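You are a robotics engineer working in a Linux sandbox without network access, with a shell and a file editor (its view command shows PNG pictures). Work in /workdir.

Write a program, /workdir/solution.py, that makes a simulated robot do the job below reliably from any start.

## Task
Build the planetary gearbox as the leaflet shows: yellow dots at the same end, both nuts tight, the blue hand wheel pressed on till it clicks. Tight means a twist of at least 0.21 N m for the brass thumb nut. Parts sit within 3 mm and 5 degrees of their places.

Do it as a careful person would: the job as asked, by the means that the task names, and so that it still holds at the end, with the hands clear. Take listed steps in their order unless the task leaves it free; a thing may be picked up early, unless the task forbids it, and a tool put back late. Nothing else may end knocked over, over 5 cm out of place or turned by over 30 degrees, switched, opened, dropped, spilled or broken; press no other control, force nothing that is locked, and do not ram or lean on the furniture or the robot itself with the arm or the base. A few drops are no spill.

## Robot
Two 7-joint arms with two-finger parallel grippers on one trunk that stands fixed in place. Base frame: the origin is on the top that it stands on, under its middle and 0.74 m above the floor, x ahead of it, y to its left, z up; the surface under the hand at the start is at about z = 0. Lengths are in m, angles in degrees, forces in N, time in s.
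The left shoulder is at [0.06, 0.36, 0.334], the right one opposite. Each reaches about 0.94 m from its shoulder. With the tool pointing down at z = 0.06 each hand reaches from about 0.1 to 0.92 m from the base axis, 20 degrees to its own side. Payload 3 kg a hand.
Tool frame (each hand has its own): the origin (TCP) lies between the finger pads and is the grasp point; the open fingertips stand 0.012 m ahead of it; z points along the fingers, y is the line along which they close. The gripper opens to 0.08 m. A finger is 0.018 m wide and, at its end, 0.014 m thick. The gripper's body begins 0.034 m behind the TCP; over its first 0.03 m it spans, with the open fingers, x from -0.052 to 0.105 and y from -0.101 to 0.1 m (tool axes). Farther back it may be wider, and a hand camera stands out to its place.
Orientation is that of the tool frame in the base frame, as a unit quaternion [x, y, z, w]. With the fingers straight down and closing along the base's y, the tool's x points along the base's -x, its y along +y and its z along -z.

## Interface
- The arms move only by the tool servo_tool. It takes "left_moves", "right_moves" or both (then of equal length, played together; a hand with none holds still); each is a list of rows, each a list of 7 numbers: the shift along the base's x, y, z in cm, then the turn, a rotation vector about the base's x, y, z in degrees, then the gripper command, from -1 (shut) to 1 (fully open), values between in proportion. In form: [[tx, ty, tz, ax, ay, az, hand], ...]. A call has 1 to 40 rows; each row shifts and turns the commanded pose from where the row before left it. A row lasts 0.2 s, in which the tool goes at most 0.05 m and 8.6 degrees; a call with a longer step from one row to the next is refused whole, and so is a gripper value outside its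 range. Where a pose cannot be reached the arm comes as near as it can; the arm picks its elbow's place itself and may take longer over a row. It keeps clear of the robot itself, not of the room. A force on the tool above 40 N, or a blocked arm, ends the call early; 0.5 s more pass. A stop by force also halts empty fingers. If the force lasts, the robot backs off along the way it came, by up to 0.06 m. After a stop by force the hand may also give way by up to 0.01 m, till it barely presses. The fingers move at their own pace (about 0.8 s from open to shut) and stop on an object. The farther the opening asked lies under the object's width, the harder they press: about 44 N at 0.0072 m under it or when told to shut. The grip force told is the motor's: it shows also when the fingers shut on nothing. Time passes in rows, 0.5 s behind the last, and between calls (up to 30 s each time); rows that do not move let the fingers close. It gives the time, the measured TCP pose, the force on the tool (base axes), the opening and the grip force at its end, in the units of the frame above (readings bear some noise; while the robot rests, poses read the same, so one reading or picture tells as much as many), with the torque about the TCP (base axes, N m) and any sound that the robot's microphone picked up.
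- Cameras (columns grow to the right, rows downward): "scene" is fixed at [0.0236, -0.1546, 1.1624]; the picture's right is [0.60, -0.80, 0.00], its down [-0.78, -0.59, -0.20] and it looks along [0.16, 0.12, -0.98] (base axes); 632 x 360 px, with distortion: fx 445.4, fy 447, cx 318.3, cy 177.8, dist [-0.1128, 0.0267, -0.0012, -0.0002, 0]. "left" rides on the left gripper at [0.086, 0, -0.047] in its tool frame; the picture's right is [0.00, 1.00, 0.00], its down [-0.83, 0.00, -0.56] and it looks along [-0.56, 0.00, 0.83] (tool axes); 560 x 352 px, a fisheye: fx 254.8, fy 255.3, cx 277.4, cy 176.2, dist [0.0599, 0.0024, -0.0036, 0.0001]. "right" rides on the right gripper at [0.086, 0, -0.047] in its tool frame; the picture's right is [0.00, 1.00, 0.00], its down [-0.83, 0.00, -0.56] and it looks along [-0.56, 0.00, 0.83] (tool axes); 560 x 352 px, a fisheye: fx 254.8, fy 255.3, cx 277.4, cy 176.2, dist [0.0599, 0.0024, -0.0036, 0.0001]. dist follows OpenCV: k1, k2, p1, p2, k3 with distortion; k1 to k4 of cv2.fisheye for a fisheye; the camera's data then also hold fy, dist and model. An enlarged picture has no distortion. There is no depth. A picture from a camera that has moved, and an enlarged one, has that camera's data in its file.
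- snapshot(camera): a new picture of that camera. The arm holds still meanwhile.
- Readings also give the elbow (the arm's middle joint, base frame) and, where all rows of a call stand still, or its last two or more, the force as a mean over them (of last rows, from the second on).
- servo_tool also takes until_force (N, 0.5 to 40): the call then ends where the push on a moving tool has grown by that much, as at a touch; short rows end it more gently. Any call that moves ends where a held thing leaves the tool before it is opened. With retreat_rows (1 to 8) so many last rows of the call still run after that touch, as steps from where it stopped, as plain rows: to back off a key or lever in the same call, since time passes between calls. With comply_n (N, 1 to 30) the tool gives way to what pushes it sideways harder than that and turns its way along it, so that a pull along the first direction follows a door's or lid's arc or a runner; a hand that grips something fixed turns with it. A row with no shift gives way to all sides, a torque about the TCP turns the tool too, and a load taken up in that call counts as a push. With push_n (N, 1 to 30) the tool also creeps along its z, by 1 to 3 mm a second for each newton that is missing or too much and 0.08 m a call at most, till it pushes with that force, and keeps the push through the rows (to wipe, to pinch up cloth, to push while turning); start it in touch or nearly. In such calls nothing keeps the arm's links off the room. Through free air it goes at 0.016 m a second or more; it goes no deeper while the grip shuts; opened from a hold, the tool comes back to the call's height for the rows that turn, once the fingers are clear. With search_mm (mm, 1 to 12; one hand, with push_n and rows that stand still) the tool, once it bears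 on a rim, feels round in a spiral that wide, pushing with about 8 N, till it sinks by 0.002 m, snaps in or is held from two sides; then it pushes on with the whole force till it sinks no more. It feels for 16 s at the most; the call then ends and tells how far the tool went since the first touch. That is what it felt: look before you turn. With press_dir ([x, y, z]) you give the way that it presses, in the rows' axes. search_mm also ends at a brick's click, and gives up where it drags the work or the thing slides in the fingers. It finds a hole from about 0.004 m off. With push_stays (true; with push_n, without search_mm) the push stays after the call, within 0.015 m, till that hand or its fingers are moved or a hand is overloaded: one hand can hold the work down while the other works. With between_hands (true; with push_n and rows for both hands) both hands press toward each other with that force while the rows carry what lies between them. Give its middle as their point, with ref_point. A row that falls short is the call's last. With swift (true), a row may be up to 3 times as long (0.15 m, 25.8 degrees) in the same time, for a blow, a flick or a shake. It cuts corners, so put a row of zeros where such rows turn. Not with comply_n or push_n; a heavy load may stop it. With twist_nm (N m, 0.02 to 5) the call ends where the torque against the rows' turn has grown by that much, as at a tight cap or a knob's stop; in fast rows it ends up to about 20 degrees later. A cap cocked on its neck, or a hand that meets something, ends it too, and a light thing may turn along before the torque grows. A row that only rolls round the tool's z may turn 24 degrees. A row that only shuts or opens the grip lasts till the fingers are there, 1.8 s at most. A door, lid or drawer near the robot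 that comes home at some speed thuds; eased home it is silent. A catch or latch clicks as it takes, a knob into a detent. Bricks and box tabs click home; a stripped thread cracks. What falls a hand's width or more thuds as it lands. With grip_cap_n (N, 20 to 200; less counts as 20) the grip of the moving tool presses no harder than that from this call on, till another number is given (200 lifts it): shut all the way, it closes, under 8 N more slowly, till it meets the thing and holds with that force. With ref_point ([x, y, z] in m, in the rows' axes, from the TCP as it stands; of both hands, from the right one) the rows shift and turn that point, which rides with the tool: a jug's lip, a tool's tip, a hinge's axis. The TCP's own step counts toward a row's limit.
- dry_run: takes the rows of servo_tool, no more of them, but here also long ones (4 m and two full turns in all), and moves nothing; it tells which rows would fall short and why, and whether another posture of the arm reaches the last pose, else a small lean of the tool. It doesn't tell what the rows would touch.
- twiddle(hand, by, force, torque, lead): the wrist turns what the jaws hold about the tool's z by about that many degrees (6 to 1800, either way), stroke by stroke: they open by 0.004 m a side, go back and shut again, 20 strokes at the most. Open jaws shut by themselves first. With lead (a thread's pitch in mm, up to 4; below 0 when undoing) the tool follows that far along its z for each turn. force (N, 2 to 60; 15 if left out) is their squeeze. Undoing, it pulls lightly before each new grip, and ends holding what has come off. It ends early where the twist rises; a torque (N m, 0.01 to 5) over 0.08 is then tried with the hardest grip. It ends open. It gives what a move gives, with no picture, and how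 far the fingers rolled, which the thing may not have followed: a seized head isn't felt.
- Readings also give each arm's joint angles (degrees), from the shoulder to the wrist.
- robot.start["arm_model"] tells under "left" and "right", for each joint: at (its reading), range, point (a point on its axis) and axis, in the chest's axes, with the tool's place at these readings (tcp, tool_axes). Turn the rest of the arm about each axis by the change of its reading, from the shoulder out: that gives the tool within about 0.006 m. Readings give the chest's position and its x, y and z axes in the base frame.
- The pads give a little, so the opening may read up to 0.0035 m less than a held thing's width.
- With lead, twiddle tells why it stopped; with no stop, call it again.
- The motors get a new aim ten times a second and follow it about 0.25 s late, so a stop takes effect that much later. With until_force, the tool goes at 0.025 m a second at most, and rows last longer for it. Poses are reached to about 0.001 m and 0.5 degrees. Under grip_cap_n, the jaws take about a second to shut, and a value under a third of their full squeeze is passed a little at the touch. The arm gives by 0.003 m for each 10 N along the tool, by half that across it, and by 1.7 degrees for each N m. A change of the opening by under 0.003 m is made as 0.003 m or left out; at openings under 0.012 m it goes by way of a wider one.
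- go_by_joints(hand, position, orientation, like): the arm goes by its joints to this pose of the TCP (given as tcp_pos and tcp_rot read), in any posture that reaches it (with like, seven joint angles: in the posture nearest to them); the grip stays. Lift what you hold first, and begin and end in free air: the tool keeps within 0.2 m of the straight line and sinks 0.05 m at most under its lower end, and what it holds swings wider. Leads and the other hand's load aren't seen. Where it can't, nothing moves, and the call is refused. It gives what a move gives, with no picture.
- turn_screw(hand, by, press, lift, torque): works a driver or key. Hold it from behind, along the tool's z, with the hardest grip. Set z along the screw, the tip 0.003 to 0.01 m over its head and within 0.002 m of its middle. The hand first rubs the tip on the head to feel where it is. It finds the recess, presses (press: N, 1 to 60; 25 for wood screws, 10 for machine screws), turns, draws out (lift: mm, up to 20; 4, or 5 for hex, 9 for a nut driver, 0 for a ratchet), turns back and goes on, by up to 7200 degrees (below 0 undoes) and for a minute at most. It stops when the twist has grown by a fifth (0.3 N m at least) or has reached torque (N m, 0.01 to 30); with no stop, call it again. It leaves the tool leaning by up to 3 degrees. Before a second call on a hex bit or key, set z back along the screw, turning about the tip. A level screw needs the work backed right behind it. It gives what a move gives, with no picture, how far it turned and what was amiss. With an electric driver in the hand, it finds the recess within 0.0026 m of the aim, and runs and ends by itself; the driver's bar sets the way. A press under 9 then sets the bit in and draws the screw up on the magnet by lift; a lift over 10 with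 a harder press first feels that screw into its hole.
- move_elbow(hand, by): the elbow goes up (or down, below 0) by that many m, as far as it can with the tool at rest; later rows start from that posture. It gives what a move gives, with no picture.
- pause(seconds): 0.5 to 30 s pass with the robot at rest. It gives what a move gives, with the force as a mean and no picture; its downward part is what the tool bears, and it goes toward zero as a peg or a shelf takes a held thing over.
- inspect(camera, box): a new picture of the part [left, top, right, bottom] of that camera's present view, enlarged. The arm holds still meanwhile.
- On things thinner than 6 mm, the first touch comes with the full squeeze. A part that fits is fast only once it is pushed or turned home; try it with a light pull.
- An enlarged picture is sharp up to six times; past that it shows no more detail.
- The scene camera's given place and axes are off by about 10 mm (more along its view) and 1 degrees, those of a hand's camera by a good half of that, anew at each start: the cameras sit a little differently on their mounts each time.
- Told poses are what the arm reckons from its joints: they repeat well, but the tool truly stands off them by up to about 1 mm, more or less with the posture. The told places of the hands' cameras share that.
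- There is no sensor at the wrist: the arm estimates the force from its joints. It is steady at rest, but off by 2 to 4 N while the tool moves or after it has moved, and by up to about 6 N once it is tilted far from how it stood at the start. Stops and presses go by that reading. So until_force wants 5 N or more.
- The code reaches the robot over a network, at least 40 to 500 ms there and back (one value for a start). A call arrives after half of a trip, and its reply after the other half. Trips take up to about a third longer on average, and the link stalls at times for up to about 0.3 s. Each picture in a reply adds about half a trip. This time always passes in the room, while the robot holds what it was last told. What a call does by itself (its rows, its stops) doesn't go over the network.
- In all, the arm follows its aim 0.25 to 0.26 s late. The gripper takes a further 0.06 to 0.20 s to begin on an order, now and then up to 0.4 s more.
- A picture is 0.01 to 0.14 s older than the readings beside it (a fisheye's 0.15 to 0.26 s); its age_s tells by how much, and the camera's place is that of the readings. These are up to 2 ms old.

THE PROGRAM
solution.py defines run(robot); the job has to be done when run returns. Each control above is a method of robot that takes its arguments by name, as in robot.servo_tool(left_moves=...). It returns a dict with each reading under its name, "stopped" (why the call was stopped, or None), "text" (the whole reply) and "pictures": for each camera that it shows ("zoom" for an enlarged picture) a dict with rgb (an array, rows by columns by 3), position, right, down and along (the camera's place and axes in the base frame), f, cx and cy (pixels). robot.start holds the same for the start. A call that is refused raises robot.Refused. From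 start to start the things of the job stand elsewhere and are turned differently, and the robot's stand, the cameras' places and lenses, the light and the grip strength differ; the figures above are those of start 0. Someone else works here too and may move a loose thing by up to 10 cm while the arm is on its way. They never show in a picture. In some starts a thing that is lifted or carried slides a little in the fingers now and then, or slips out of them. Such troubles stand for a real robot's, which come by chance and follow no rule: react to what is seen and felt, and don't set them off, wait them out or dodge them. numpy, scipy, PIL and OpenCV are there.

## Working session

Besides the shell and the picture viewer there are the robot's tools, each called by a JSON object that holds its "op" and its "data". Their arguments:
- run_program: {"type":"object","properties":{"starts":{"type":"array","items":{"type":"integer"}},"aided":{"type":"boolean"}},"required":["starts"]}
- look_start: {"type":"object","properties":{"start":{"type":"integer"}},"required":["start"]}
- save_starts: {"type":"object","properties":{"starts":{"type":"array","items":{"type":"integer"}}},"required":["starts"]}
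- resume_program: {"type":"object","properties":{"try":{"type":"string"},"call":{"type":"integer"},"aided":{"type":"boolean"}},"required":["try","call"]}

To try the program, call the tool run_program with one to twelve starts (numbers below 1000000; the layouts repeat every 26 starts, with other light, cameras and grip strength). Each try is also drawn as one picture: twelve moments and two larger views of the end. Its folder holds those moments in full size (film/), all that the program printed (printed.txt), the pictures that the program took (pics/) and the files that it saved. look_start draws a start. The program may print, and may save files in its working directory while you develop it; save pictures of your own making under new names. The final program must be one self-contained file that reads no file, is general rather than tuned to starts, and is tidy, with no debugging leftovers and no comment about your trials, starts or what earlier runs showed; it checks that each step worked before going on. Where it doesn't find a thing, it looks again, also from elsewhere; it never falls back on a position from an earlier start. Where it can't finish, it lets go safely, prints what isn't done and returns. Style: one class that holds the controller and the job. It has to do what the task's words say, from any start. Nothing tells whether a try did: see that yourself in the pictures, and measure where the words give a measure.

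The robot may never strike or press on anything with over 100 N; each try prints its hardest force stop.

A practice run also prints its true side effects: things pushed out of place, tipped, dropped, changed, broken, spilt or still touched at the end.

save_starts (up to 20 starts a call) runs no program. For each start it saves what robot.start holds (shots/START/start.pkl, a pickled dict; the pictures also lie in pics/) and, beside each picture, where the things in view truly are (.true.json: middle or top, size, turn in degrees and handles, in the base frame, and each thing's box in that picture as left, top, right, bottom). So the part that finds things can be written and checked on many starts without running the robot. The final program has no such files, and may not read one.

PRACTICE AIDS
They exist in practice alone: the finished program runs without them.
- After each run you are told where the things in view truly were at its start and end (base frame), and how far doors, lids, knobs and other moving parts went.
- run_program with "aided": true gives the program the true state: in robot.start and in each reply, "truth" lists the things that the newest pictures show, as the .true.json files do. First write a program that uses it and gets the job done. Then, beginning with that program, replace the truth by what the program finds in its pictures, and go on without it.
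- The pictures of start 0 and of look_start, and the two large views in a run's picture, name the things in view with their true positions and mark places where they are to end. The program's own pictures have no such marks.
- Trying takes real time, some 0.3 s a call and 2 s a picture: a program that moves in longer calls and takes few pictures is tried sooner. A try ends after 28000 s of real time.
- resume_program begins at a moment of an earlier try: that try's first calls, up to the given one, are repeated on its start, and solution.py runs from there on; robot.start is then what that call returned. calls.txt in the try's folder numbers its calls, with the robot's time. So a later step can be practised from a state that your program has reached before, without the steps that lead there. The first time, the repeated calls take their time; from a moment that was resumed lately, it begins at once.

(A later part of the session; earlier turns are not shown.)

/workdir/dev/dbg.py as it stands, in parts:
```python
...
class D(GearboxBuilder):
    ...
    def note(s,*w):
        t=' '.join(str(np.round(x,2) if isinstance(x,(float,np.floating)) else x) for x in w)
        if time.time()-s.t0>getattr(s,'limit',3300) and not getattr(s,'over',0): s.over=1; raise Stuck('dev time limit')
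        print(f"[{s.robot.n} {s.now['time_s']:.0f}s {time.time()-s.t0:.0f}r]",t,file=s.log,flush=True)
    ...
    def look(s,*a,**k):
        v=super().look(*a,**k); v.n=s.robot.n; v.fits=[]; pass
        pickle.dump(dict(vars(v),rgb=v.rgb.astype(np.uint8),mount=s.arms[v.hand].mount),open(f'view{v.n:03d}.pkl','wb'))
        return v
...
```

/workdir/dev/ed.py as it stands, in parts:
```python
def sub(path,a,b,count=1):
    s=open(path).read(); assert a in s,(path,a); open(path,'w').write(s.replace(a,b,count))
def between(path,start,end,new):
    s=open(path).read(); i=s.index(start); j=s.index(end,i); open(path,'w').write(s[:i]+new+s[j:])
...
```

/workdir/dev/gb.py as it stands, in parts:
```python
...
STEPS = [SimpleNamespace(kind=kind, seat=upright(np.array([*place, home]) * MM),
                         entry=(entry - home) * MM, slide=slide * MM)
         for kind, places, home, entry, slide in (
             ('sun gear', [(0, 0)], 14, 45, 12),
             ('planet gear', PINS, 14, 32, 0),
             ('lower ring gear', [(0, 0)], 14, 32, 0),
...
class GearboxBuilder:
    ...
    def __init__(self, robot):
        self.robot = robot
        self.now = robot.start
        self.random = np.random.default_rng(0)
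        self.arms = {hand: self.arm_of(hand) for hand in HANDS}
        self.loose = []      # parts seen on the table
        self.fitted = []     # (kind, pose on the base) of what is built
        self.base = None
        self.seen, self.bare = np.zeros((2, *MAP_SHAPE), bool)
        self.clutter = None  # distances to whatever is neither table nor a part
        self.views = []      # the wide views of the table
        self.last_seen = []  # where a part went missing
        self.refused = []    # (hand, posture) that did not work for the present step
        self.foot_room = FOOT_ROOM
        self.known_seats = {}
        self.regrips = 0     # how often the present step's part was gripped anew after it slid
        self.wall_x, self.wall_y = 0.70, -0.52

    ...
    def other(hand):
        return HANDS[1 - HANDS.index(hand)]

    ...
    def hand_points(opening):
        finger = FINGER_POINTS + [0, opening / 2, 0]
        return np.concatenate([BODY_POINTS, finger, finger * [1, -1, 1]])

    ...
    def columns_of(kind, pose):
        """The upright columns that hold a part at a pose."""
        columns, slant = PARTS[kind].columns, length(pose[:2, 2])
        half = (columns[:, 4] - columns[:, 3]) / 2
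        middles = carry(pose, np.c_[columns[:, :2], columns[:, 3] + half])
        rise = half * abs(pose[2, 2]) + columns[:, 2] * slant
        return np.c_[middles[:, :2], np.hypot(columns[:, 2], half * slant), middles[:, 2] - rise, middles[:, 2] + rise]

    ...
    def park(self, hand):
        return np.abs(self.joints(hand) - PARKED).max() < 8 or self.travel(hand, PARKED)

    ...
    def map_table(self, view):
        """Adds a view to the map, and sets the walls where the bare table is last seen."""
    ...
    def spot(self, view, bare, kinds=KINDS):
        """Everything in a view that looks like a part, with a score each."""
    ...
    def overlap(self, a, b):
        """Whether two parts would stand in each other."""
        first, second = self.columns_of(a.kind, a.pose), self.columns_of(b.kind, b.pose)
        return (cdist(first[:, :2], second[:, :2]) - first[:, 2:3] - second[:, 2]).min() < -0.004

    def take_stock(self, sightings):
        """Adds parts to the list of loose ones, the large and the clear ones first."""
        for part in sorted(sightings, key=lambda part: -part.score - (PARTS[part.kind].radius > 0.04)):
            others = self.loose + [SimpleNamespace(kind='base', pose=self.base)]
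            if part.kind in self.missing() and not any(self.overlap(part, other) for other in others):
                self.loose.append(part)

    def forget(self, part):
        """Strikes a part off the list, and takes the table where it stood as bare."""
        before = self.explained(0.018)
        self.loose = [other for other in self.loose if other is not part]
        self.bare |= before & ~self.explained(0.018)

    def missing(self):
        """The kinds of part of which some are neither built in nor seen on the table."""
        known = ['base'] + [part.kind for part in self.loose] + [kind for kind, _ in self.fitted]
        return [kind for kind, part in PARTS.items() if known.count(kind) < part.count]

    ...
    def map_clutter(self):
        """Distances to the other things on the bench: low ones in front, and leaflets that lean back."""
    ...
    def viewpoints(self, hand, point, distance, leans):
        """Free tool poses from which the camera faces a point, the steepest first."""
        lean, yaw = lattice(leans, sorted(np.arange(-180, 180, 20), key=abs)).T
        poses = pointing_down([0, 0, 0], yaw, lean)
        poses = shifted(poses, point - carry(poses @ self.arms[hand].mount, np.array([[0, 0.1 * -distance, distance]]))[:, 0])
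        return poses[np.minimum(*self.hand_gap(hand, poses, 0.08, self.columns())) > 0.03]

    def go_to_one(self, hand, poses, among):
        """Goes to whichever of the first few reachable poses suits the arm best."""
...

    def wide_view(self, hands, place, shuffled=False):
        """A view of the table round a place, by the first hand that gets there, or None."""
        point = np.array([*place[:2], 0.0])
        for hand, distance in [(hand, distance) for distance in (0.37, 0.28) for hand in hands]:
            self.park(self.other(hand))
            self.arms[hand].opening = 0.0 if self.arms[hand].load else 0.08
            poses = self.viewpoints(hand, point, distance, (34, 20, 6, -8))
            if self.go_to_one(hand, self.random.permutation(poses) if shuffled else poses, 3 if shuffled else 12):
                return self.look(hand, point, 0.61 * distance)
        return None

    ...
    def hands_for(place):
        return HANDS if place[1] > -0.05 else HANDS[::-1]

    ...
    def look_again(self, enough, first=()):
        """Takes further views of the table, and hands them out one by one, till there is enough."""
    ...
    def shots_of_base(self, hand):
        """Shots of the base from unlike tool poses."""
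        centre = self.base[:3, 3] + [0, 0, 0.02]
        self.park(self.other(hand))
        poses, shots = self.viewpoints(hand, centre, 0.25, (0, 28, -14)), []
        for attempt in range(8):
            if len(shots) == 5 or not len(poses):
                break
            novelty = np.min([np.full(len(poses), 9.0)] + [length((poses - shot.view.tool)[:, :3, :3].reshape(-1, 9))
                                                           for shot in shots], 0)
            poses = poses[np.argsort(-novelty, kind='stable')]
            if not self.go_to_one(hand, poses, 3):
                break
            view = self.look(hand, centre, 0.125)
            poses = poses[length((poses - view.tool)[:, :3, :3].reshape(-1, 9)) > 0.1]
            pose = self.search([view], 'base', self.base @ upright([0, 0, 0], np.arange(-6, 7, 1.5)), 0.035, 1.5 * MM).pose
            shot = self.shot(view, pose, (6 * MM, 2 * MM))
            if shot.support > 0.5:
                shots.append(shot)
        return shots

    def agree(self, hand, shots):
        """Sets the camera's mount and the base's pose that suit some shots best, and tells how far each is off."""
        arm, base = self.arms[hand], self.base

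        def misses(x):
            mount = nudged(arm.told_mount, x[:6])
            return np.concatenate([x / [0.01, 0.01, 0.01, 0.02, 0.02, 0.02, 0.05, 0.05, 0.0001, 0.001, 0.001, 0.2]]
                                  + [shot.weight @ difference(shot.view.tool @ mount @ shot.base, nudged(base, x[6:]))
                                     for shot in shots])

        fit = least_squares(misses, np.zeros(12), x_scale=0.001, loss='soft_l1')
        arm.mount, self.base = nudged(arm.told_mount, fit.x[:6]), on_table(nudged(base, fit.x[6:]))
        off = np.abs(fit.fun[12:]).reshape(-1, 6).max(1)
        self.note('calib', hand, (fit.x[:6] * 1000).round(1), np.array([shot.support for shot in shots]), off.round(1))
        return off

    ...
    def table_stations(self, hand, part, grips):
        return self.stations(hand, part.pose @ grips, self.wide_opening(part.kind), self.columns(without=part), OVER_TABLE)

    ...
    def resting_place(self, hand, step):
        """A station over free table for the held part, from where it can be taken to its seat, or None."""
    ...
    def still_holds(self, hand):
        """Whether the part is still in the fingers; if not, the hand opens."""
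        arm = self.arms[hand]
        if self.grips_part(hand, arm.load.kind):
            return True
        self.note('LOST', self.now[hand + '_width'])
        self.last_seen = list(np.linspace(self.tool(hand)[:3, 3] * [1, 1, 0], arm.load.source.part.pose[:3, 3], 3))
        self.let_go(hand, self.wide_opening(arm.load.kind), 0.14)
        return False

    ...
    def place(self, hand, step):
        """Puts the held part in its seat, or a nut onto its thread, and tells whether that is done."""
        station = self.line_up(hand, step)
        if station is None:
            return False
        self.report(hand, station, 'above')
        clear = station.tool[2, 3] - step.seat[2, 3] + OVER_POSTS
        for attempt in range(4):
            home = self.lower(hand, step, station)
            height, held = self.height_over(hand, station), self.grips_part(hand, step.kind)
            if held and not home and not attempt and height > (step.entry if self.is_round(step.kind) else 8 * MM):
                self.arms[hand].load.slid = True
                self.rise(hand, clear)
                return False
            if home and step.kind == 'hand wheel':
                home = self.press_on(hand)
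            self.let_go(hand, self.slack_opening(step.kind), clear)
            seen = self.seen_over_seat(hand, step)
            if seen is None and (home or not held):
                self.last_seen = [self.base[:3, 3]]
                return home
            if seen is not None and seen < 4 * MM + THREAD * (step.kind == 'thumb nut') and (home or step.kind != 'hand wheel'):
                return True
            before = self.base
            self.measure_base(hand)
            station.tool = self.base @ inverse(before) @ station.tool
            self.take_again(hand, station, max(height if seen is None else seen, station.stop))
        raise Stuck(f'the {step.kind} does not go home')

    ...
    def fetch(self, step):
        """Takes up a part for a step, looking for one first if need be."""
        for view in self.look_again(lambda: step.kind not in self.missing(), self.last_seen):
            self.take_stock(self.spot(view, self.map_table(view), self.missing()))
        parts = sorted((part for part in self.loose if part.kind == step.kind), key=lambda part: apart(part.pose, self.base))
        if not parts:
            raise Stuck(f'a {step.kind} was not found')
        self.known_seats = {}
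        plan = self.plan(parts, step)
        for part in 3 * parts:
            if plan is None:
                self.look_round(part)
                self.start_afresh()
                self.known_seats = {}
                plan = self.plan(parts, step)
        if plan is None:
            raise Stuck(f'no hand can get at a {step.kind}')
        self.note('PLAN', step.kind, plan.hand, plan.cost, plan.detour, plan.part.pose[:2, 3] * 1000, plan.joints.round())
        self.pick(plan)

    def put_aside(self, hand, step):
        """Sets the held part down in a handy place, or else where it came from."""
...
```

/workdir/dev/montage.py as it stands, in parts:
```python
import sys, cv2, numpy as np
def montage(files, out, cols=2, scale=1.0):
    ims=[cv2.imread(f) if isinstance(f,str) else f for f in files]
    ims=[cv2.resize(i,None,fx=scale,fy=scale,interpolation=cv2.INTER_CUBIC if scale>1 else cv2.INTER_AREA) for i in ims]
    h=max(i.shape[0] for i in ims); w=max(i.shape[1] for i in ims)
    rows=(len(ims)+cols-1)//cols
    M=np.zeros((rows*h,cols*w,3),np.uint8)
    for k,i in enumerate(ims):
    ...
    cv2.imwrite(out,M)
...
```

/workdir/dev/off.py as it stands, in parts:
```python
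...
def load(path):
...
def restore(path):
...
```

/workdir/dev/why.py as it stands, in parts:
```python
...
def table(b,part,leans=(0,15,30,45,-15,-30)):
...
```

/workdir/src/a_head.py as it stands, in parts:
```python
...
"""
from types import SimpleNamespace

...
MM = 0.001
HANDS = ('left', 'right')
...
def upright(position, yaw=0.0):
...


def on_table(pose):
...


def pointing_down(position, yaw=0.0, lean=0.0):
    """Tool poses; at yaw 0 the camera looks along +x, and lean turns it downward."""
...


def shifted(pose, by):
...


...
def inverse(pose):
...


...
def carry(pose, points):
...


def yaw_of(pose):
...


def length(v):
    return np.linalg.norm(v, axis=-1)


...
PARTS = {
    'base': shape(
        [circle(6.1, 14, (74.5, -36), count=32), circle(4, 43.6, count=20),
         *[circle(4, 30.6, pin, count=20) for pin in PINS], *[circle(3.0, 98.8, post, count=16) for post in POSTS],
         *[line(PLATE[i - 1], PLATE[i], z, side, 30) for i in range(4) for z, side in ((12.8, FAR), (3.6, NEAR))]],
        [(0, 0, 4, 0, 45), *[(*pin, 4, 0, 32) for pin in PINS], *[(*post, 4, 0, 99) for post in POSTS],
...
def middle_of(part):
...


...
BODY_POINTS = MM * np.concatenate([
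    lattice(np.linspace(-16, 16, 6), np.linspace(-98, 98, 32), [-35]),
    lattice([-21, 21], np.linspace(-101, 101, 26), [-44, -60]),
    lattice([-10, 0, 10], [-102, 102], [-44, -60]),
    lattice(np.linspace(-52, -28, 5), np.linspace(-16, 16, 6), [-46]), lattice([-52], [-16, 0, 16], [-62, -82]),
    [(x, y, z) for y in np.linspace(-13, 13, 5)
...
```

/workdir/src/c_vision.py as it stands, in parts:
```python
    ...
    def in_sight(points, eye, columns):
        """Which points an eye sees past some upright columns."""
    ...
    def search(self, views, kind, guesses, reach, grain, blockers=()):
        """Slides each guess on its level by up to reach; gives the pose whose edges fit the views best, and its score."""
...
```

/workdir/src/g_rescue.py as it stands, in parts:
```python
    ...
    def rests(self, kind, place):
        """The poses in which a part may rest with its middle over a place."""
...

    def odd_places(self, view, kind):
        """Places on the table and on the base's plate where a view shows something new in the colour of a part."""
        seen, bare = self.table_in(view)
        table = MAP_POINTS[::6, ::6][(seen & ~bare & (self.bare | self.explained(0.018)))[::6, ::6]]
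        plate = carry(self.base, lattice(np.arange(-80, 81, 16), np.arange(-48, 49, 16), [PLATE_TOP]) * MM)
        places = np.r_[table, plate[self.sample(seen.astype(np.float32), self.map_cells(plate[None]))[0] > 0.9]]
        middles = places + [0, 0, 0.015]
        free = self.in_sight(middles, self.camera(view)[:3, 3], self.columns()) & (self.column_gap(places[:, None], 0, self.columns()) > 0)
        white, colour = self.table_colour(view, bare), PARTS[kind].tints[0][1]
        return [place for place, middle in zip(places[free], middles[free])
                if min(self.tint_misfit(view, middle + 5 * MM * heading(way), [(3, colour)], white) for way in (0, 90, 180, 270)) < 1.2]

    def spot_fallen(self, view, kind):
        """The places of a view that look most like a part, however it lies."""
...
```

```bash
cd /workdir; cat dev/dbg.py dev/driver.py dev/ed.py dev/off.py dev/fall.py dev/plantest.py src/build.sh dev/sum.sh
```

```text
import sys,time,pickle,os; sys.path.insert(0,'/workdir/dev')
from gb import *
np.set_printoptions(precision=2,suppress=True,linewidth=200)
class Counting:
    def __init__(s,r,n=0): s._r=r; s.n=n; s.start=r.start; s.Refused=r.Refused
    def __getattr__(s,k):
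        f=getattr(s._r,k)
        def g(*a,**kw):
            try: r=f(*a,**kw)
            except s.Refused as e:
                print('REFUSED',k,np.round(kw.get('like',[]),0),str(e)[:200],file=s.log,flush=True); raise
            s.n+=1; s.last=r
            return r
        return g
STATE=('last_seen','arms','loose','fitted','base','seen','bare','wall_y','wall_x')
class D(GearboxBuilder):
    quiet=False
    def __init__(s,robot,state=None):
        S=pickle.load(open(state,'rb')) if state else None
        r=Counting(robot,S['n'] if S else 0)
        if S: r.start=S['start']
        super().__init__(r); s.first=r.start; s.log=r.log=open('log.txt','w'); s.t0=time.time()
        if S:
            for k in S['keys']: setattr(s,k,S['keys'][k])
            s.now=robot.start; s.map_clutter()
            for a in s.arms.values(): a.__dict__.setdefault('pivot',np.zeros(3))
    def note(s,*w):
        t=' '.join(str(np.round(x,2) if isinstance(x,(float,np.floating)) else x) for x in w)
        if time.time()-s.t0>getattr(s,'limit',3300) and not getattr(s,'over',0): s.over=1; raise Stuck('dev time limit')
        print(f"[{s.robot.n} {s.now['time_s']:.0f}s {time.time()-s.t0:.0f}r]",t,file=s.log,flush=True)
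    def save(s,name):
        first={k:v for k,v in s.first.items() if k!='truth'}
        pickle.dump(dict(n=s.robot.n,start=first,keys={k:getattr(s,k) for k in STATE}),open(name+'.pkl','wb')); s.note('saved',name,round(time.time()-s.t0))
    def survey(s):
        if s.base is None: super().survey(); s.note('survey',s.missing(),s.wall_y,s.base[:2,3]*1000,yaw_of(s.base)); s.save('s0')
    def build(s,step):
        i=[k for k,x in enumerate(STEPS) if x is step][0]
        if i<len(s.fitted): return
        if i>=getattr(s,'last',99): raise Stuck('dev stop')
        super().build(step); s.save(f's{i+1}')
    def look(s,*a,**k):
        v=super().look(*a,**k); v.n=s.robot.n; v.fits=[]; pass
        pickle.dump(dict(vars(v),rgb=v.rgb.astype(np.uint8),mount=s.arms[v.hand].mount),open(f'view{v.n:03d}.pkl','wb'))
        return v
    def refine(s,view,kind,pose,spread,prior=None,blockers=(),**k):
        f=super().refine(view,kind,pose,spread,prior,blockers,**k)
        view.fits=[x for x in view.fits if x[0]!=kind]+[(kind,f.pose,blockers)]
        im=np.ascontiguousarray(np.clip(view.rgb*min(2.5,200/np.percentile(view.rgb,97)),0,255).astype(np.uint8)[...,::-1])
        for kd,p,bl in view.fits:
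            for q in s.project(view,carry(p,s.visible_edges(view,kd,p,bl)[:,:3])): cv2.circle(im,tuple((q*16).round().astype(int).tolist()),14,(255,0,255) if kd=='base' else (0,255,0),-1,cv2.LINE_AA,4)
        cv2.putText(im,str(view.n),(4,22),0,.8,(255,255,255),2)
        cv2.imwrite(f'fit{view.n:03d}.jpg',im)
        return f
    def take_reply(s,hand,reply):
        if reply['stopped']: s.note('  stop:',reply['stopped'][:95])
        for k in reply:
            if 'sound' in k or 'hear' in k: s.note('  SOUND',k,reply[k])
        T=reply.get('truth') or []; T=T['things'] if isinstance(T,dict) else T
        known=s.__dict__.setdefault('known',[])
        for t in T:
            c=np.array(t.get('centre',[9,9,9]))
            if c[0]>5 or min(np.hypot(*(c[:2]-np.array(reply[h+'_tcp_pos'][:2]))) for h in HANDS)<.02 and c[2]>.035: continue
            if s.base is not None and np.hypot(*(c[:2]-s.base[:2,3]))<.08 and 'base' not in t['name']: continue
            if not any(n==t['name'] and length(c-p)<.006 for n,p in known):
                known.append((t['name'],c))
                if s.robot.n>14 and getattr(s,'watch',0): s.note('  TRUTH new',t['name'],c*1000,t.get('size'),'tcp',np.array(reply[hand+'_tcp_pos'])*1000)
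        s.watch=1
        return super().take_reply(hand,reply)
    def things(s):
        T=s.now.get('truth') or []; return T['things'] if isinstance(T,dict) else T
    def measure_load(s,hand):
        load=s.arms[hand].load; held=s.tool(hand)@load.pose
        for t in s.things():
            c=np.array(t.get('centre',[9,9,9]))
            if load.kind in t['name'] and length(c-held[:3,3])<.06: s.note('  true load',(c-held[:3,3])@s.tool(hand)[:3,:3]*1000,np.array(t.get('size'))*1000,{k:v for k,v in t.items() if k not in('name','centre','size','box','handles')})
        return super().measure_load(hand)
import os; os.environ['OMP_NUM_THREADS']='1'; os.environ['OPENBLAS_NUM_THREADS']='1'
import sys; sys.path.insert(0,'/workdir/dev')
from job import *
def run(robot):
    b=D(robot); b.limit=4500; b.work()
def sub(path,a,b,count=1):
    s=open(path).read(); assert a in s,(path,a); open(path,'w').write(s.replace(a,b,count))
def between(path,start,end,new):
    s=open(path).read(); i=s.index(start); j=s.index(end,i); open(path,'w').write(s[:i]+new+s[j:])
A,B,C,D,E,F=['/workdir/src/'+n for n in ('a_head.py','b_motion.py','c_vision.py','d_survey.py','e_plan.py','f_handle.py')]

G,H='/workdir/src/g_rescue.py','/workdir/src/h_job.py'
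import sys,pickle,time,copy,json,glob; sys.path.insert(0,'/workdir/dev')
from gb import *
from montage import montage
def load(path):
    start,views=pickle.load(open(path,'rb'))[:2]
    for v in views: v.rgb=v.rgb.astype(np.float32)
    return GearboxBuilder(SimpleNamespace(start=start)),views
def bgr(v): return np.ascontiguousarray(np.clip(v.rgb,0,255).astype(np.uint8)[...,::-1])
def draw(b,v,im,kind,pose,col=(0,255,0),k=1,blockers=()):
    for p in b.project(v,carry(pose,b.visible_edges(v,kind,pose,blockers)[:,:3])):
        p=((p+.5)*k-.5).round().astype(int)
        if 0<=p[0]<im.shape[1] and 0<=p[1]<im.shape[0]: im[p[1],p[0]]=col
def truth(s):
    out=[]
    for f in glob.glob(f'/workdir/shots/{s%26}/pics/*.true.json'):
        J=json.load(open(f)); J=J['things'] if isinstance(J,dict) else J
        for t in J:
            k=t['name'].replace('gearbox base','base'); p=t.get('centre')
            if p and not any(k==a and np.hypot(p[0]-q[0],p[1]-q[1])<.002 for a,q,_ in out): out.append((k,np.array(p),t))
    return out
np.set_printoptions(precision=2,suppress=True,linewidth=200)
def restore(path):
    S=pickle.load(open(path,'rb')); b=GearboxBuilder(SimpleNamespace(start=S['start']))
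    for k in S['keys']: setattr(b,k,S['keys'][k])
    b.now=dict(b.now)
    for h in HANDS: b.now[h+'_joint angles']=list(PARKED)
    b.map_clutter(); return b
def showmap(b):
    H=(b.clutter<=0).sum(2)*5.0
    im=cv2.resize(np.dstack([H*0,H*.8,np.clip(H*4,0,255)]).astype(np.uint8),MAP_SHAPE[::-1],interpolation=0)
    im[b.bare]=np.maximum(im[b.bare],90); im[b.explained(0),0]=255; im[~b.seen,0]=120
    return np.ascontiguousarray(im[::-1,::-1])
def getview(b,run,n):
    d=pickle.load(open(f'/workdir/runs/{run}/view{n:03d}.pkl','rb')); v=SimpleNamespace(**d); v.slopes={}
    if v.rgb is not None: v.rgb=v.rgb.astype(np.float32); return v
    vs=sorted(glob.glob(f'/workdir/runs/{run}/view*.pkl')); fs=sorted(glob.glob(f'/workdir/runs/{run}/pics/*_zoom.png'))[-len(vs):]
    v.rgb=cv2.imread(fs[vs.index(f'/workdir/runs/{run}/view{n:03d}.pkl')])[...,::-1].astype(np.float32); return v
def over(b,v,items,k=2,crop=None,gain=None):
    im=cv2.resize(np.ascontiguousarray(np.clip(v.rgb*(gain or min(2.5,200/np.percentile(v.rgb,97))),0,255).astype(np.uint8)[...,::-1]),None,fx=k,fy=k,interpolation=cv2.INTER_CUBIC)
    for kind,pose,col in items:
        for q in b.project(v,carry(pose,b.visible_edges(v,kind,pose)[:,:3])): cv2.circle(im,tuple((((q+.5)*k-.5)*16).round().astype(int).tolist()),14,col,-1,cv2.LINE_AA,4)
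    return im if crop is None else im[crop[1]*k:crop[3]*k,crop[0]*k:crop[2]*k]
U=np.array([1000,1000,1000,57.3,57.3,57.3])
def gaps(b,hand,q,oq=None):
    q=np.array(q,float); L=b.link_poses(hand,q); c=b.ball_centres(L)[0]; r=ARM_BALLS[:,4]
    rb=b.robot_balls(hand,oq); nm=len(MAST_BALLS); na=len(ARM_BALLS)+4; nf=len(FOOT_BALLS)
    pts=carry(L[:,7],b.hand_points(.04))[0]; P=np.r_[c[ARM_LINKS>1],pts]; R=np.r_[r[ARM_LINKS>1],np.zeros(len(pts))]; K=np.r_[ARM_LINKS[ARM_LINKS>1],np.full(len(pts),8)]
    Dm=cdist(P,rb[:,:3])-rb[:,3]-R[:,None]; out={}
    pole=np.arange(nm)[(MAST_BALLS[:,2]!=.105)]
    for n,idx in (('pole',pole),('plate',np.arange(nm)[MAST_BALLS[:,2]==.105]),('other',np.arange(nm,nm+na)),('lfoot',np.arange(nm+na,nm+na+nf)),('rfoot',np.arange(nm+na+nf,nm+na+2*nf))):
        d=Dm[:,idx].min(1); out[n]=(int(d.min()*1000),int(K[d.argmin()]))
    inner=ARM_LINKS<2; d=(cdist(P[K>3],c[inner])-r[inner]-R[K>3,None]).min(1); out['own']=(int(d.min()*1000),int(K[K>3][d.argmin()]))
    fore=(ARM_LINKS==4)|(ARM_LINKS==3); d=(cdist(P[K>6],c[fore])-r[fore]-R[K>6,None]).min(1); out['fore']=int(d.min()*1000)
    out['low']=int((P[:,2]-R)[K<7].min()*1000)
    return L[0,7,:3,3].round(3),out
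import sys,re; sys.path.insert(0,'/workdir/dev')
from off import *
tilt=lambda f: np.degrees(np.arccos(np.clip(f.pose[2,2],-1,1)))
for s in map(int,sys.argv[1:]):
    run=f'052_start{s}'; states=sorted(glob.glob(f'runs/{run}/tip?.pkl'))
    for i,d in enumerate(pickle.load(open(f'runs/{run}/tips.pkl','rb'))):
        b=restore(states[i]); t=d['truth']; V=[getview(b,run,n) for n in d['views']]; K='fallen '+d['kind']; out=f"{s}.{i} {d['kind'][:3]} {t and t['tilt']}"
        for v in (V[0],V[-1]):
            t0=time.time(); n=len(b.odd_places(v,d['kind'])); F=b.spot_fallen(v,d['kind']); U_=[]
            for f in F:
                if all(length(middle_of(f)-middle_of(g))>.02 for g in U_): U_.append(f)
            up=b.spot(v,b.table_in(v)[1],[d['kind']]); up=[u for u in up if all(apart(u.pose,p.pose)>.012 for p in b.loose)]
            out+=f" || n{n} {time.time()-t0:.0f}s up{len(up)} "+' '.join(f"{f.score:.2f}/{tilt(f):.0f}/e{length(middle_of(f)-d['where'])*1000:.0f}" for f in U_[:3])
        if U_:
            c=middle_of(U_[0])*[1,1,0]; R=b.rests(K,c); T=np.degrees(np.arccos(R[:,2,2].clip(-1,1))).round()
            out+=' || close '+' '.join(f"{x:.0f}:{b.search(V[1:3],K,R[T==x],.008,.7*MM).score:.2f}" for x in np.unique(T))
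        print(out,flush=True)
import sys; sys.path.insert(0,'/workdir/dev')
from off import *
def layout(s):
    return restore(sorted(glob.glob(f'/workdir/runs/0{"28" if s==0 else "[34][0-9]"}_start{s}/s0.pkl'))[-1])
def simulate(b):
    out=[]; t=time.time(); b.wall_x=np.clip(MAP_X[b.bare.sum(1)>20,0].max(initial=0)+.012,.7,.73)
    for p in list(b.loose):
        if apart(p.pose,b.base)<.25 and b.hemmed_in(p):
            step=next(s for s in STEPS[::-1] if s.kind==p.kind); b.known_seats={}; pl=b.plan([p],step); out.append(f'HEM:{p.kind}{(p.pose[:2,3]*1000).round()}:{pl and round(pl.cost)}')
            if pl:
                b.forget(p); b.arms[pl.hand].load=SimpleNamespace(kind=step.kind,pose=inverse(pl.grip)); d=b.resting_place(pl.hand,step); b.arms[pl.hand].load=None
                out.append(f'->{d and (d.part.pose[:2,3]*1000).round()}'); b.loose.append(d.part if d else p)
    out.append(f'[{time.time()-t:.0f}s]')
    for step in STEPS[len(b.fitted):]:
        parts=sorted((p for p in b.loose if p.kind==step.kind),key=lambda p:apart(p.pose,b.base)); t=time.time()
        b.known_seats={}; pl=b.plan(parts,step)
        if pl is None: out.append(f'NONE:{step.kind}{[(p.pose[:2,3]*1000).round().tolist() for p in parts]}'); b.forget(parts[0])
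        else:
            lean=np.degrees(np.arccos(-pl.grip[2,2])); b.forget(pl.part); tag=f'{pl.hand[0]}{pl.cost:.0f}'+(f'/{lean:.0f}' if lean>1 else '')
            if pl.detour:
                b.arms[pl.hand].load=SimpleNamespace(kind=step.kind,pose=inverse(pl.grip)); d=b.resting_place(pl.hand,step); b.arms[pl.hand].load=None
                tag+='D' if d else f'D-FAIL:{step.kind}'
            out.append(tag+(f'[{time.time()-t:.0f}s]' if time.time()-t>15 else ''))
        if step.kind=='thumb nut':
            try: st=b.screwing_station(step); out.append(f'(screw {st.hand[0]}{np.degrees(np.arccos(-st.tool[2,2])):.0f} room {st.room})')
            except RuntimeError: out.append('NOSCREW')
        b.fitted.append((step.kind,step.seat))
    return out
if __name__=='__main__':
    for s in map(int,sys.argv[1:]): print(s,*simulate(layout(s)),flush=True)
#!/bin/bash
cd /workdir; cat src/[a-z]_*.py > dev/gb.py
#!/bin/bash
# short digest of a run's log
for R in "$@"; do echo "== $R $(grep -c REFUSED $R/log.txt) refused; $(tail -n 1 $R/printed.txt | cut -c1-70)"
grep -E "survey|LOST|TRUTH|SOUND|stop:|searched|twists|True \[" $R/log.txt | grep -vE "as was asked|amount asked|snap" | cut -c1-170
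python3 - $R <<'P'
import sys,re,numpy as np
L=open(sys.argv[1]+'/log.txt').read().split('\n')
for key in ('close','in hand','base [','seated'):
    rows=[l for l in L if '] '+key in l]
    A=[(l.split()[0][1:],[float(x) for x in re.findall(r'-?\d+\.\d*',l.split('] ',1)[1])]) for l in rows]
    if not A: continue
    sup=np.array([a[-1] for _,a in A]); big=[f"{n}:{np.round(a[:-1],1).tolist()}/{a[-1]}" for n,a in A if a[-1]<.6 or max(map(abs,a[:-1]))>(5 if key=='close' else 2.2) and not (key=='seated' and 6<a[2]<9)]
    print(f'{key:8} n={len(A)} sup {sup.min():.2f}/{np.median(sup):.2f}',*big[:8])
print('turned at',*[l.split()[0][1:] for l in L if '] turned' in l],'grip',[l.split()[5] for l in L if 'gripped' in l][:1],'calib',*[l.split()[-1] for l in L if 'calib' in l],L[-2][:30])
P
done
```

```bash
cd /workdir; cp -r src src_bak_053; cat >> src/g_rescue.py <<'EOF'

    def examine(self, kind, place):
        """How the part near a place rests, as close views from unlike sides show it; None where they show none."""
        shape, middle, known, views = 'fallen ' + kind, place + [0, 0, 0.012], self.columns(), []
        for hand in self.hands_for(place):
            if len(views) < 2:
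                self.park(self.other(hand))
                self.arms[hand].opening = 0.08
                poses = self.viewpoints(hand, middle, 0.22, (0, 20, -12))
                eyes = (poses @ self.arms[hand].mount)[:, :3, 3]
                poses = poses[self.in_sight(np.tile(middle, (len(eyes), 1)), eyes, known)]
                views += islice(self.views_from(hand, poses, middle, 0.04), 3)
        fit = views and self.search(views, shape, self.rests(shape, place), 0.009, 0.7 * MM, [known[known[:, 4] > 0.015]])
        self.note('examined', kind, place * 1000, len(views), fit and (fit.score, middle_of(fit) * 1000, tilt_of(fit.pose), yaw_of(fit.pose)))
        return fit if fit and fit.score > 0.4 else None

    def lowest_height(self, lean):
        """The least height of the TCP at which a leaning hand stays off the table."""
        heights = carry(pointing_down([0, 0, 0], 0, lean), self.hand_points(0.0))[:, 2]
        return max(5 * MM - heights[:len(BODY_POINTS)].min(), 2.5 * MM - heights.min())

    def low_grips(self, part, lean):
        """Tool poses on the axes of a fallen part that close across it or from end to end, or nearly so."""
        yaws = np.arange(0, 360, 10.0)
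        yaws = yaws[(np.abs((yaws + 45) % 90 - 45) < 25) | (length(part.pose[:2, 2]) < 0.1)]
        tools = pointing_down(carry(part.pose, np.array([[0, 0, PARTS[part.kind].grip[1] * MM]])), yaw_of(part.pose) + yaws, lean)
        tools = shifted(tools, -4 * MM * tools[:, :3, 2])
        tools[:, 2, 3] = max(tools[0, 2, 3], self.place_of(part)[2] + self.lowest_height(lean))
        return inverse(part.pose) @ tools

    def righted(self, kind, grip):
        """The tool pose that sets a gripped part down at the origin as nearly upright as can be, and the tilt left."""
        leans = np.arange(-30, 51, 5.0)
        poses = pointing_down([0, 0, 0], 0, leans) @ inverse(grip)
        tilts = tilt_of(poses)
        if 180 not in PARTS[kind].tilts:
            tilts = np.minimum(tilts, 180 - tilts)
        k = np.argmin(tilts + np.abs(leans) / 2)
        columns = self.columns_of(kind, poses[k])
        height = max(-columns[:, 3].min(), self.lowest_height(leans[k]))
        return pointing_down([*-columns[0, :2], height], 0, leans[k]), tilts[k]

    def plan_righting(self, part):
        """The best way to take up a fallen part and to set it down again, or None."""
        options = []
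        for lean in (45, -30, 30, -15, 15, 0):
            grips = self.low_grips(part, lean)
            for hand in HANDS:
                for k, pick in self.table_stations(hand, part, grips).items():
                    down, tilt = self.righted(part.kind, grips[k])
                    options.append(SimpleNamespace(cost=pick.cost + tilt / 4, part=part, hand=hand, grip=grips[k],
                                                   joints=pick.joints, detour=True, down=down))
        return min(options, key=lambda option: option.cost, default=None)

    def stand_up(self, part, step):
        """Takes a fallen part to free table and turns it toward upright, and tells whether a hand gets at it."""
        plan = self.plan_righting(part)
        if plan is None:
            return False
        self.note('RIGHTING', plan.hand, plan.cost, tilt_of(part.pose @ plan.grip), tilt_of(plan.down), self.righted(part.kind, plan.grip)[1])
        self.last_seen = [self.place_of(part)]
        self.pick(plan)
        if self.arms[plan.hand].load:
            self.arms[plan.hand].load.pose = inverse(plan.down)
            self.put_aside(plan.hand, step)
        for put in [put for put in self.loose if put.kind == part.kind]:
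            self.last_seen = [self.place_of(put)]
            self.forget(put)
        return True

    def look_for(self, step):
        """Looks for the missing parts of a step's kind; tells whether one had to be stood up, and is to be found anew."""
        kind, examined = step.kind, []
        for view in self.look_again(lambda: kind not in self.missing(), self.last_seen):
            sightings = self.spot(view, self.map_table(view), self.missing())
            if self.dropped and 'fallen ' + kind in PARTS:
                standing = [part for part in sightings if part.kind == kind and self.is_new(part)]
                for guess in standing or self.spot_fallen(view, kind)[:6]:
                    place = guess.pose[:3, 3] if standing else self.place_of(guess)
                    if all(length(place - old) > 0.02 for old in examined):
                        examined.append(place)
                        part = self.examine(kind, place)
                        if part and length(part.pose[:3, 2] - [0, 0, 1]) + abs(part.pose[2, 3]) < 0.005:
                            sightings.append(SimpleNamespace(kind=kind, pose=on_table(part.pose), score=2.0))
                            break
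                        if part and self.stand_up(part, step):
                            return True
            self.take_stock(sightings)
        return False
EOF
python3 - <<'EOF'
import sys; sys.path.insert(0,'dev')
from ed import *
sub(A,"from types import SimpleNamespace","from itertools import islice\nfrom types import SimpleNamespace")
sub(A,"def length(v):","def tilt_of(pose):\n    return np.degrees(np.arctan2(length(pose[..., :2, 2]), pose[..., 2, 2]))\n\n\ndef length(v):")
sub(B,"        self.refused = []    # (hand","        self.dropped = False  # whether anything has slipped out of the fingers\n        self.refused = []    # (hand")
sub(F,"""        self.last_seen = list(np.linspace(""","""        self.dropped = True
        self.last_seen = list(np.linspace(""")
sub(F,"""                self.last_seen = [self.base[:3, 3]]
""","""                self.dropped, self.last_seen = self.dropped or not home, [self.base[:3, 3]]
""")
between(D,"    def take_stock(self, sightings):","    def forget(",'''    def is_new(self, part):
        """Whether a part stands clear of all that is known."""
        return not any(self.overlap(part, other) for other in [*self.loose, SimpleNamespace(kind='base', pose=self.base)])

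    def take_stock(self, sightings):
        """Adds parts to the list of loose ones, the large and the clear ones first."""
        for part in sorted(sightings, key=lambda part: -part.score - (PARTS[part.kind].radius > 0.04)):
            if part.kind in self.missing() and self.is_new(part):
                self.loose.append(part)

''')
sub(D,"    def wide_view(self",'''    def views_from(self, hand, poses, centre, radius):
        """Hands out views of a ball of space one by one, each from the tool pose most unlike those before."""
        novelty = np.full(len(poses), 9.0)
        while self.go_to_one(hand, poses[np.argsort(-novelty, kind='stable')[:np.sum(novelty > 0.1)]], 3):
            view = self.look(hand, centre, radius)
            novelty = np.minimum(novelty, length((poses - view.tool)[:, :3, :3].reshape(-1, 9)))
            yield view

    def wide_view(self''')
between(D,"        poses, shots = self.viewpoints(hand, centre, 0.25","    def agree(",'''        shots = []
        for view in islice(self.views_from(hand, self.viewpoints(hand, centre, 0.25, (0, 28, -14)), centre, 0.125), 8):
            pose = self.search([view], 'base', self.base @ upright([0, 0, 0], np.arange(-6, 7, 1.5)), 0.035, 1.5 * MM).pose
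            shot = self.shot(view, pose, (6 * MM, 2 * MM))
            if shot.support > 0.5:
                shots.append(shot)
            if len(shots) == 5:
                break
        return shots

''')
sub(G,"    def odd_places(",'''    def place_of(self, part):
        """The point under the middle of a resting part."""
        return np.r_[middle_of(part)[:2], self.columns_of(part.kind, part.pose)[:, 3].min()]

    def odd_places(''')
between(H,"        for view in self.look_again(lambda: step.kind not in","        parts = sorted(","""        if self.look_for(step):
            return
""")
sub('/workdir/dev/dbg.py',"            s.now=robot.start; s.map_clutter()","            s.now=robot.start; s.map_clutter(); s.dropped=S.get('dropped',False)")
sub('/workdir/dev/dbg.py',"dict(n=s.robot.n,start=first,","dict(n=s.robot.n,dropped=s.dropped,start=first,")
EOF
bash src/build.sh; python3 -c "import sys; sys.path.insert(0,'dev'); import gb"; cat dev/job.py | head -5; tail -n 12 runs/048_start65/log.txt | cut -c1-200; grep -n -B6 -A3 LOST runs/048_start65/log.txt | cut -c1-200; grep -n -B6 -A3 LOST runs/046_start57/log.txt | cut -c1-200; cat solution.py
```

```text
import sys; sys.path.insert(0,'/workdir/dev')
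from dbg import *
def survey(b):
    b.park('right'); b.park('left')
    b.find_base()
[372 642s 1067r] down [ 0.46 -0.62 -0.26  0.02 -0.41 -0.16] [-2.3, 1.8, 5.5] [0.06, -0.01, 0.36] 16.5
[375 646s 1075r] seated [ 0.08 -0.    0.83 -0.16 -0.44 -0.  ] 0.99
[375 646s 1075r] saved s13 1075
[375 646s 1076r] PLAN spacer sleeve left 4.0 False [  75.45 -202.86] [ 22.  45.  62. 128. -72.  33.  35.]
[380 653s 1082r] close spacer sleeve [0.16 0.83 0.16] 0.99
[383 658s 1085r] at grip [-0.52 -0.57 -0.12] None
[384 659s 1086r] gripped 17.0 28.4 [-1.6, -2.4, 0.2]
[385 660s 1089r] station 0.85 0.0 [  60.    9.    5.  133.    1.   52. -175.]
[386 660s 1093r]   stop: stopped (left hand): the held thing left the tool; the commanded pose is now the measured one
[386 660s 1093r]   SOUND heard thud
[386 660s 1093r]   TRUTH new spacer sleeve [ 195. -137.    9.] [0.018, 0.017, 0.025] tcp [ 164.6 -166.4  118. ]
[386 663s 1093r] LOST 0.0
124-[235 405s 659r] at grip [ 0.32 -0.38 -0.42] None
125-[236 406s 661r] gripped 16.5 28.3 [1.9, -1.3, 0.9]
126-[237 408s 664r] station 1.07 0.0 [ 40. -14.   8. 164. -13.  42. -33.]
127-[239 411s 670r]   stop: stopped (right hand): the held thing left the tool; the commanded pose is now the measured one
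128-[239 411s 670r]   SOUND heard thud
129-[239 411s 670r]   TRUTH new planet gear [215.  10.  10.] [0.033, 0.033, 0.019] tcp [215.9   1.5 131. ]
130:[239 412s 670r] LOST 0.0
131-[246 425s 684r] PLAN planet gear left 1.49 False [214.99  10.31] [ 53.   2.  13. 159.  -1.  19.   7.]
132-[249 431s 689r] close planet gear [-0.45  0.19  0.03] 0.62
133-[252 435s 692r] at grip [0.27 0.3  0.  ] None
--
210-[383 658s 1085r] at grip [-0.52 -0.57 -0.12] None
211-[384 659s 1086r] gripped 17.0 28.4 [-1.6, -2.4, 0.2]
212-[385 660s 1089r] station 0.85 0.0 [  60.    9.    5.  133.    1.   52. -175.]
213-[386 660s 1093r]   stop: stopped (left hand): the held thing left the tool; the commanded pose is now the measured one
214-[386 660s 1093r]   SOUND heard thud
215-[386 660s 1093r]   TRUTH new spacer sleeve [ 195. -137.    9.] [0.018, 0.017, 0.025] tcp [ 164.6 -166.4  118. ]
216:[386 663s 1093r] LOST 0.0
94-[191 284s 331r] close spacer sleeve [1.27 1.5  0.11] 0.99
95-[194 287s 333r] at grip [-0.57 -0.11 -0.02] None
96-[195 288s 334r] gripped 16.5 45.2 [-2.5, -1.7, -0.7]
97-[196 290s 337r] station 2.71 22.0 [ 36.  15.  25. 132.  16.  30. -83.]
98-[197 290s 339r]   stop: stopped (left hand): the held thing left the tool; the commanded pose is now the measured one
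99-[197 290s 339r]   TRUTH new spacer sleeve [ 133. -180.   10.] [0.018, 0.017, 0.025] tcp [ 161.1 -160.5  104.8]
100:[197 293s 339r] LOST 0.0
101-[247 373s 417r] PLAN spacer sleeve left 9.12 False [ 136.1  -250.12] [ 37.  36.  44. 126.   8.  10. -67.]
102-[252 386s 425r] close spacer sleeve [0.65 1.45 0.12] 0.99
103-[255 389s 428r] at grip [ 0.16 -0.33 -0.49] None
import os; os.environ['OMP_NUM_THREADS']='1'; os.environ['OPENBLAS_NUM_THREADS']='1'
import sys,re; sys.path.insert(0,'/workdir/dev')
from job import *
def free_places(b):
    places=lattice(np.arange(.2,.45,.02),np.arange(-.45,.3,.02),[0])
    unknown=ndimage.binary_opening(~b.bare&~b.explained(.018),iterations=3); op=MAP_CELL*ndimage.distance_transform_edt(~unknown)
    free=np.minimum(b.column_gap(places[:,None],0,b.columns()),op[tuple(((places[:,:2]-MAP_CORNER)/MAP_CELL).astype(int).T)])
    return places[np.argsort(-free)][:12]
def run(robot):
    b=D(robot); b.survey(); rng=np.random.default_rng(int(b.base[0,3]*1e6)); data=[]
    order=['spacer sleeve','planet gear','sun gear','thumb nut','hand wheel','planet gear','planet gear','thumb nut','planet gear','spacer sleeve']
    for i,kind in enumerate(order):
        b.start_afresh(); opts=[]
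        for l1 in (-30,55,-15):
            for part in [p for p in b.loose if p.kind==kind and not hasattr(p,'bad')]:
                for hand in HANDS:
                    g=b.grips(kind,l1)
                    opts+=[SimpleNamespace(cost=s.cost,part=part,hand=hand,grip=g[k],joints=s.joints,detour=False,lean=l1) for k,s in b.table_stations(hand,part,g).items()]
            if opts: break
        if not opts: b.note('skip',kind); continue
        p=min(opts,key=lambda o:o.cost); hand=p.hand; arm=b.arms[hand]; b.pick(p)
        if not arm.load: b.note('nopick',kind); continue
        l2=-45 if p.lean>0 else (60 if kind=='spacer sleeve' else rng.choice([65,85,100]))
        z={-45:.04,60:.028,65:.035,85:.058,100:.075}[l2]; done=False
        for place in free_places(b):
            T=pointing_down(place+[0,0,z],np.arange(0,360,20.),l2)
            T=T[np.minimum(*b.hand_gap(hand,T,.06,b.columns()))>.002]
            o=[(f[0],f[1],t) for t in T for f in [b.posture(hand,[raised(t,.1),raised(t,.02)],PARKED)] if f]
            for c,q,t in sorted(o,key=lambda x:x[0])[:2]:
                if b.travel(hand,q) and b.can_reach(hand,t): done=True; break
            if done: break
        if not done: b.note('noplace',kind); b.set_down(hand,arm.load.source); continue
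        b.move(hand,raised(t,.02),.1); b.move(hand,t,.02,until_force=6); b.let_go(hand,.07,z+.1); b.servo(hand,b.still(hand,5))
        where=place.copy(); views=[]; tr=None
        for dist in (.37,.2,.2,.37):
            poses=b.random.permutation(b.viewpoints(hand,where,dist,(45,34,20,6,-8)))
            if not b.go_to_one(hand,poses,3): continue
            v=b.look(hand,where,.61*dist if dist>.3 else .05); views.append(v.n)
            T=b.robot.last.get('truth') or b.things(); T=T['things'] if isinstance(T,dict) else T
            c=[x for x in T if kind in x['name'] and length(np.array(x['centre'])-where)<.13 and not any(q.kind==kind and length(q.pose[:2,3]-x['centre'][:2])<.012 for q in b.loose)]
            if c: tr=c[0]; where=np.array(tr['centre'])
        b.note('TIP',kind,p.lean,l2,views,tr)
        data.append(dict(kind=kind,views=views,truth=tr,where=where,tool=t,n=b.robot.n)); pickle.dump(data,open('tips.pkl','wb'))
        b.save(f'tip{i}')
        b.loose.append(SimpleNamespace(kind=kind,pose=upright(where*[1,1,0]),bad=True))
```

```bash
cd /workdir; cat > dev/righttest.py <<'EOF'
import sys; sys.path.insert(0,'/workdir/dev')
from off import *
b=restore('runs/048_start65/s13.pkl'); print(b.base[:2,3]*1000,yaw_of(b.base))
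for kind,place in (('spacer sleeve',[.195,-.137,0]),('spacer sleeve',[.3,0.1,0]),('planet gear',[.3,.1,0]),('thumb nut',[.3,.1,0]),('ball bearing',[.3,.1,0]),('hand wheel',[.3,.1,0]),('sun gear',[.3,.1,0])):
    K='fallen '+kind; R=b.rests(K,np.array(place)); T=tilt_of(R).round()
    for t in np.unique(T):
        for pose in R[T==t][::(5 if place[1]<0 else 40)]:
            part=SimpleNamespace(kind=K,pose=pose); t0=time.time(); p=b.plan_righting(part)
            if p is None: print(kind,t,'none'); continue
            tool=part.pose@p.grip; gp=carry(inverse(p.grip),np.array([[0,0,PARTS[K].grip[1]*MM]]))[0]
            lean=lambda T: np.degrees(np.arctan2(T[2,0],-T[2,2])).round()
            b.arms[p.hand].load=SimpleNamespace(kind=K,pose=inverse(p.down)); d=b.resting_place(p.hand,STEPS[13]); b.arms[p.hand].load=None
            print(kind,t,round(yaw_of(pose)),p.hand,round(p.cost,1),'lean',lean(tool),'z',(tool[2,3]*1000).round(1),'gp',(gp*1000).round(1),'->',lean(p.down),(p.down[2,3]*1000).round(1),'left',b.righted(K,p.grip)[1].round(),'foot',(b.columns_of(K,p.down@inverse(p.grip))[:,3].min()*1000).round(1),d and ((d.tool[:3,3]*1000).round(),round(d.cost,1)),f'{time.time()-t0:.0f}s',flush=True)
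EOF
OMP_NUM_THREADS=1 python3 dev/righttest.py
```

```text
[ 278.54 -118.13] -68.8968521429733
spacer sleeve 0.0 0 left 0.8 lean 15.0 z 16.6 gp [ 0. -0.  4.] -> 15.0 16.6 left 0.0 foot 0.0 (array([371., -60.,  17.]), np.float64(0.3)) 4s
spacer sleeve 90.0 0 left 7.8 lean 45.0 z 17.3 gp [-4.  0.  8.] -> -30.0 19.7 left 18.0 foot -0.0 (array([377., -64.,  20.]), np.float64(0.4)) 3s
spacer sleeve 90.0 60 left 9.0 lean -15.0 z 16.4 gp [ 1.  -0.   7.6] -> 50.0 19.5 left 27.0 foot 0.0 (array([376., -63.,  19.]), np.float64(0.7)) 3s
spacer sleeve 90.0 120 left 21.2 lean 30.0 z 17.4 gp [-2.6 -0.   8.4] -> -0.0 19.3 left 80.0 foot 0.0 (array([371., -58.,  19.]), np.float64(0.3)) 3s
spacer sleeve 90.0 180 left 7.8 lean 45.0 z 17.3 gp [-4.  0.  8.] -> -30.0 19.7 left 18.0 foot -0.0 (array([377., -64.,  20.]), np.float64(0.4)) 3s
spacer sleeve 90.0 -120 left 9.0 lean -15.0 z 16.4 gp [1.  0.  7.6] -> 50.0 19.5 left 27.0 foot -0.0 (array([376., -63.,  19.]), np.float64(0.7)) 2s
spacer sleeve 90.0 -60 left 21.2 lean 30.0 z 17.4 gp [-2.6 -0.   8.4] -> -0.0 19.3 left 80.0 foot 0.0 (array([371., -58.,  19.]), np.float64(0.3)) 2s
spacer sleeve 0.0 0 left 0.3 lean 30.0 z 17.4 gp [-0.6 -0.   5.1] -> 30.0 17.4 left 0.0 foot 0.0 (array([372., -61.,  17.]), np.float64(0.3)) 8s
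spacer sleeve 90.0 0 right 4.3 lean -30.0 z 17.4 gp [2.6 0.  8.4] -> 50.0 17.5 left 10.0 foot 0.0 (array([376., -55.,  17.]), np.float64(0.8)) 4s
planet gear 0.0 0 left 0.3 lean 30.0 z 17.4 gp [-4.5 -0.  11.7] -> 30.0 17.4 left 0.0 foot -0.0 (array([402., -61.,  17.]), np.float64(0.3)) 6s
planet gear 90.0 0 right 9.7 lean -15.0 z 20.2 gp [ 0. -0.  4.] -> 50.0 17.1 left 32.0 foot 3.4 (array([402., -58.,  17.]), np.float64(0.9)) 3s
planet gear 132.0 0 right 19.3 lean -15.0 z 19.9 gp [ 0. -0.  4.] -> 50.0 18.9 left 70.0 foot 0.0 (array([402., -57.,  19.]), np.float64(0.7)) 3s
planet gear 180.0 0 left 25.5 lean -30.0 z 17.5 gp [0. 0. 4.] -> 50.0 19.1 left 100.0 foot 0.0 (array([402., -62.,  19.]), np.float64(0.7)) 6s
thumb nut 0.0 0 left 0.3 lean 30.0 z 17.4 gp [-2.  -0.   7.4] -> 30.0 17.4 left 0.0 foot -0.0 (array([402., -61.,  17.]), np.float64(0.3)) 8s
thumb nut 90.0 0 right 19.5 lean 45.0 z 17.3 gp [-0.5  0.   4.5] -> -0.0 19.1 left 76.0 foot 0.0 (array([407., -60.,  19.]), np.float64(0.3)) 5s
thumb nut 180.0 0 left 25.5 lean -30.0 z 17.4 gp [ 4.5  0.  11.7] -> 50.0 18.6 left 100.0 foot -0.0 (array([403., -63.,  19.]), np.float64(0.8)) 10s
ball bearing 0.0 0 left 0.3 lean 30.0 z 17.4 gp [-4.2 -0.  11.3] -> 30.0 17.4 left 0.0 foot -0.0 (array([402., -61.,  17.]), np.float64(0.3)) 7s
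ball bearing 90.0 0 left 7.6 lean -30.0 z 21.0 gp [-0.  0.  4.] -> 50.0 17.1 left 22.0 foot 2.8 (array([402., -62.,  17.]), np.float64(1.0)) 3s
hand wheel 0.0 0 left 0.3 lean 30.0 z 17.4 gp [-2.2 -0.   7.8] -> 30.0 17.4 left 0.0 foot 0.0 (array([402., -61.,  17.]), np.float64(0.3)) 7s
hand wheel 90.0 0 right 19.4 lean 45.0 z 22.4 gp [0. 0. 4.] -> -0.0 25.3 left 76.0 foot 0.0 (array([400., -60.,  25.]), np.float64(0.3)) 4s
hand wheel 180.0 0 left 25.5 lean -30.0 z 17.4 gp [2.2 0.  7.8] -> 50.0 24.3 left 100.0 foot 0.0 (array([405., -66.,  24.]), np.float64(0.5)) 9s
sun gear 0.0 0 left 0.3 lean 30.0 z 17.4 gp [-4.5 -0.  11.7] -> 30.0 17.4 left 0.0 foot 0.0 (array([402., -61.,  17.]), np.float64(0.3)) 6s
sun gear 90.0 0 right 4.5 lean -30.0 z 17.4 gp [0.3 0.  4.5] -> 50.0 17.1 left 10.0 foot 7.8 (array([402., -57.,  17.]), np.float64(0.9)) 4s
sun gear 124.0 0 right 13.0 lean -30.0 z 17.4 gp [-0.  0.  4.] -> 50.0 17.1 left 44.0 foot 3.1 (array([402., -58.,  17.]), np.float64(0.9)) 3s
sun gear 180.0 0 left 25.5 lean -30.0 z 17.5 gp [0. 0. 4.] -> 50.0 17.1 left 100.0 foot 0.9 (array([402., -62.,  17.]), np.float64(1.0)) 5s
```

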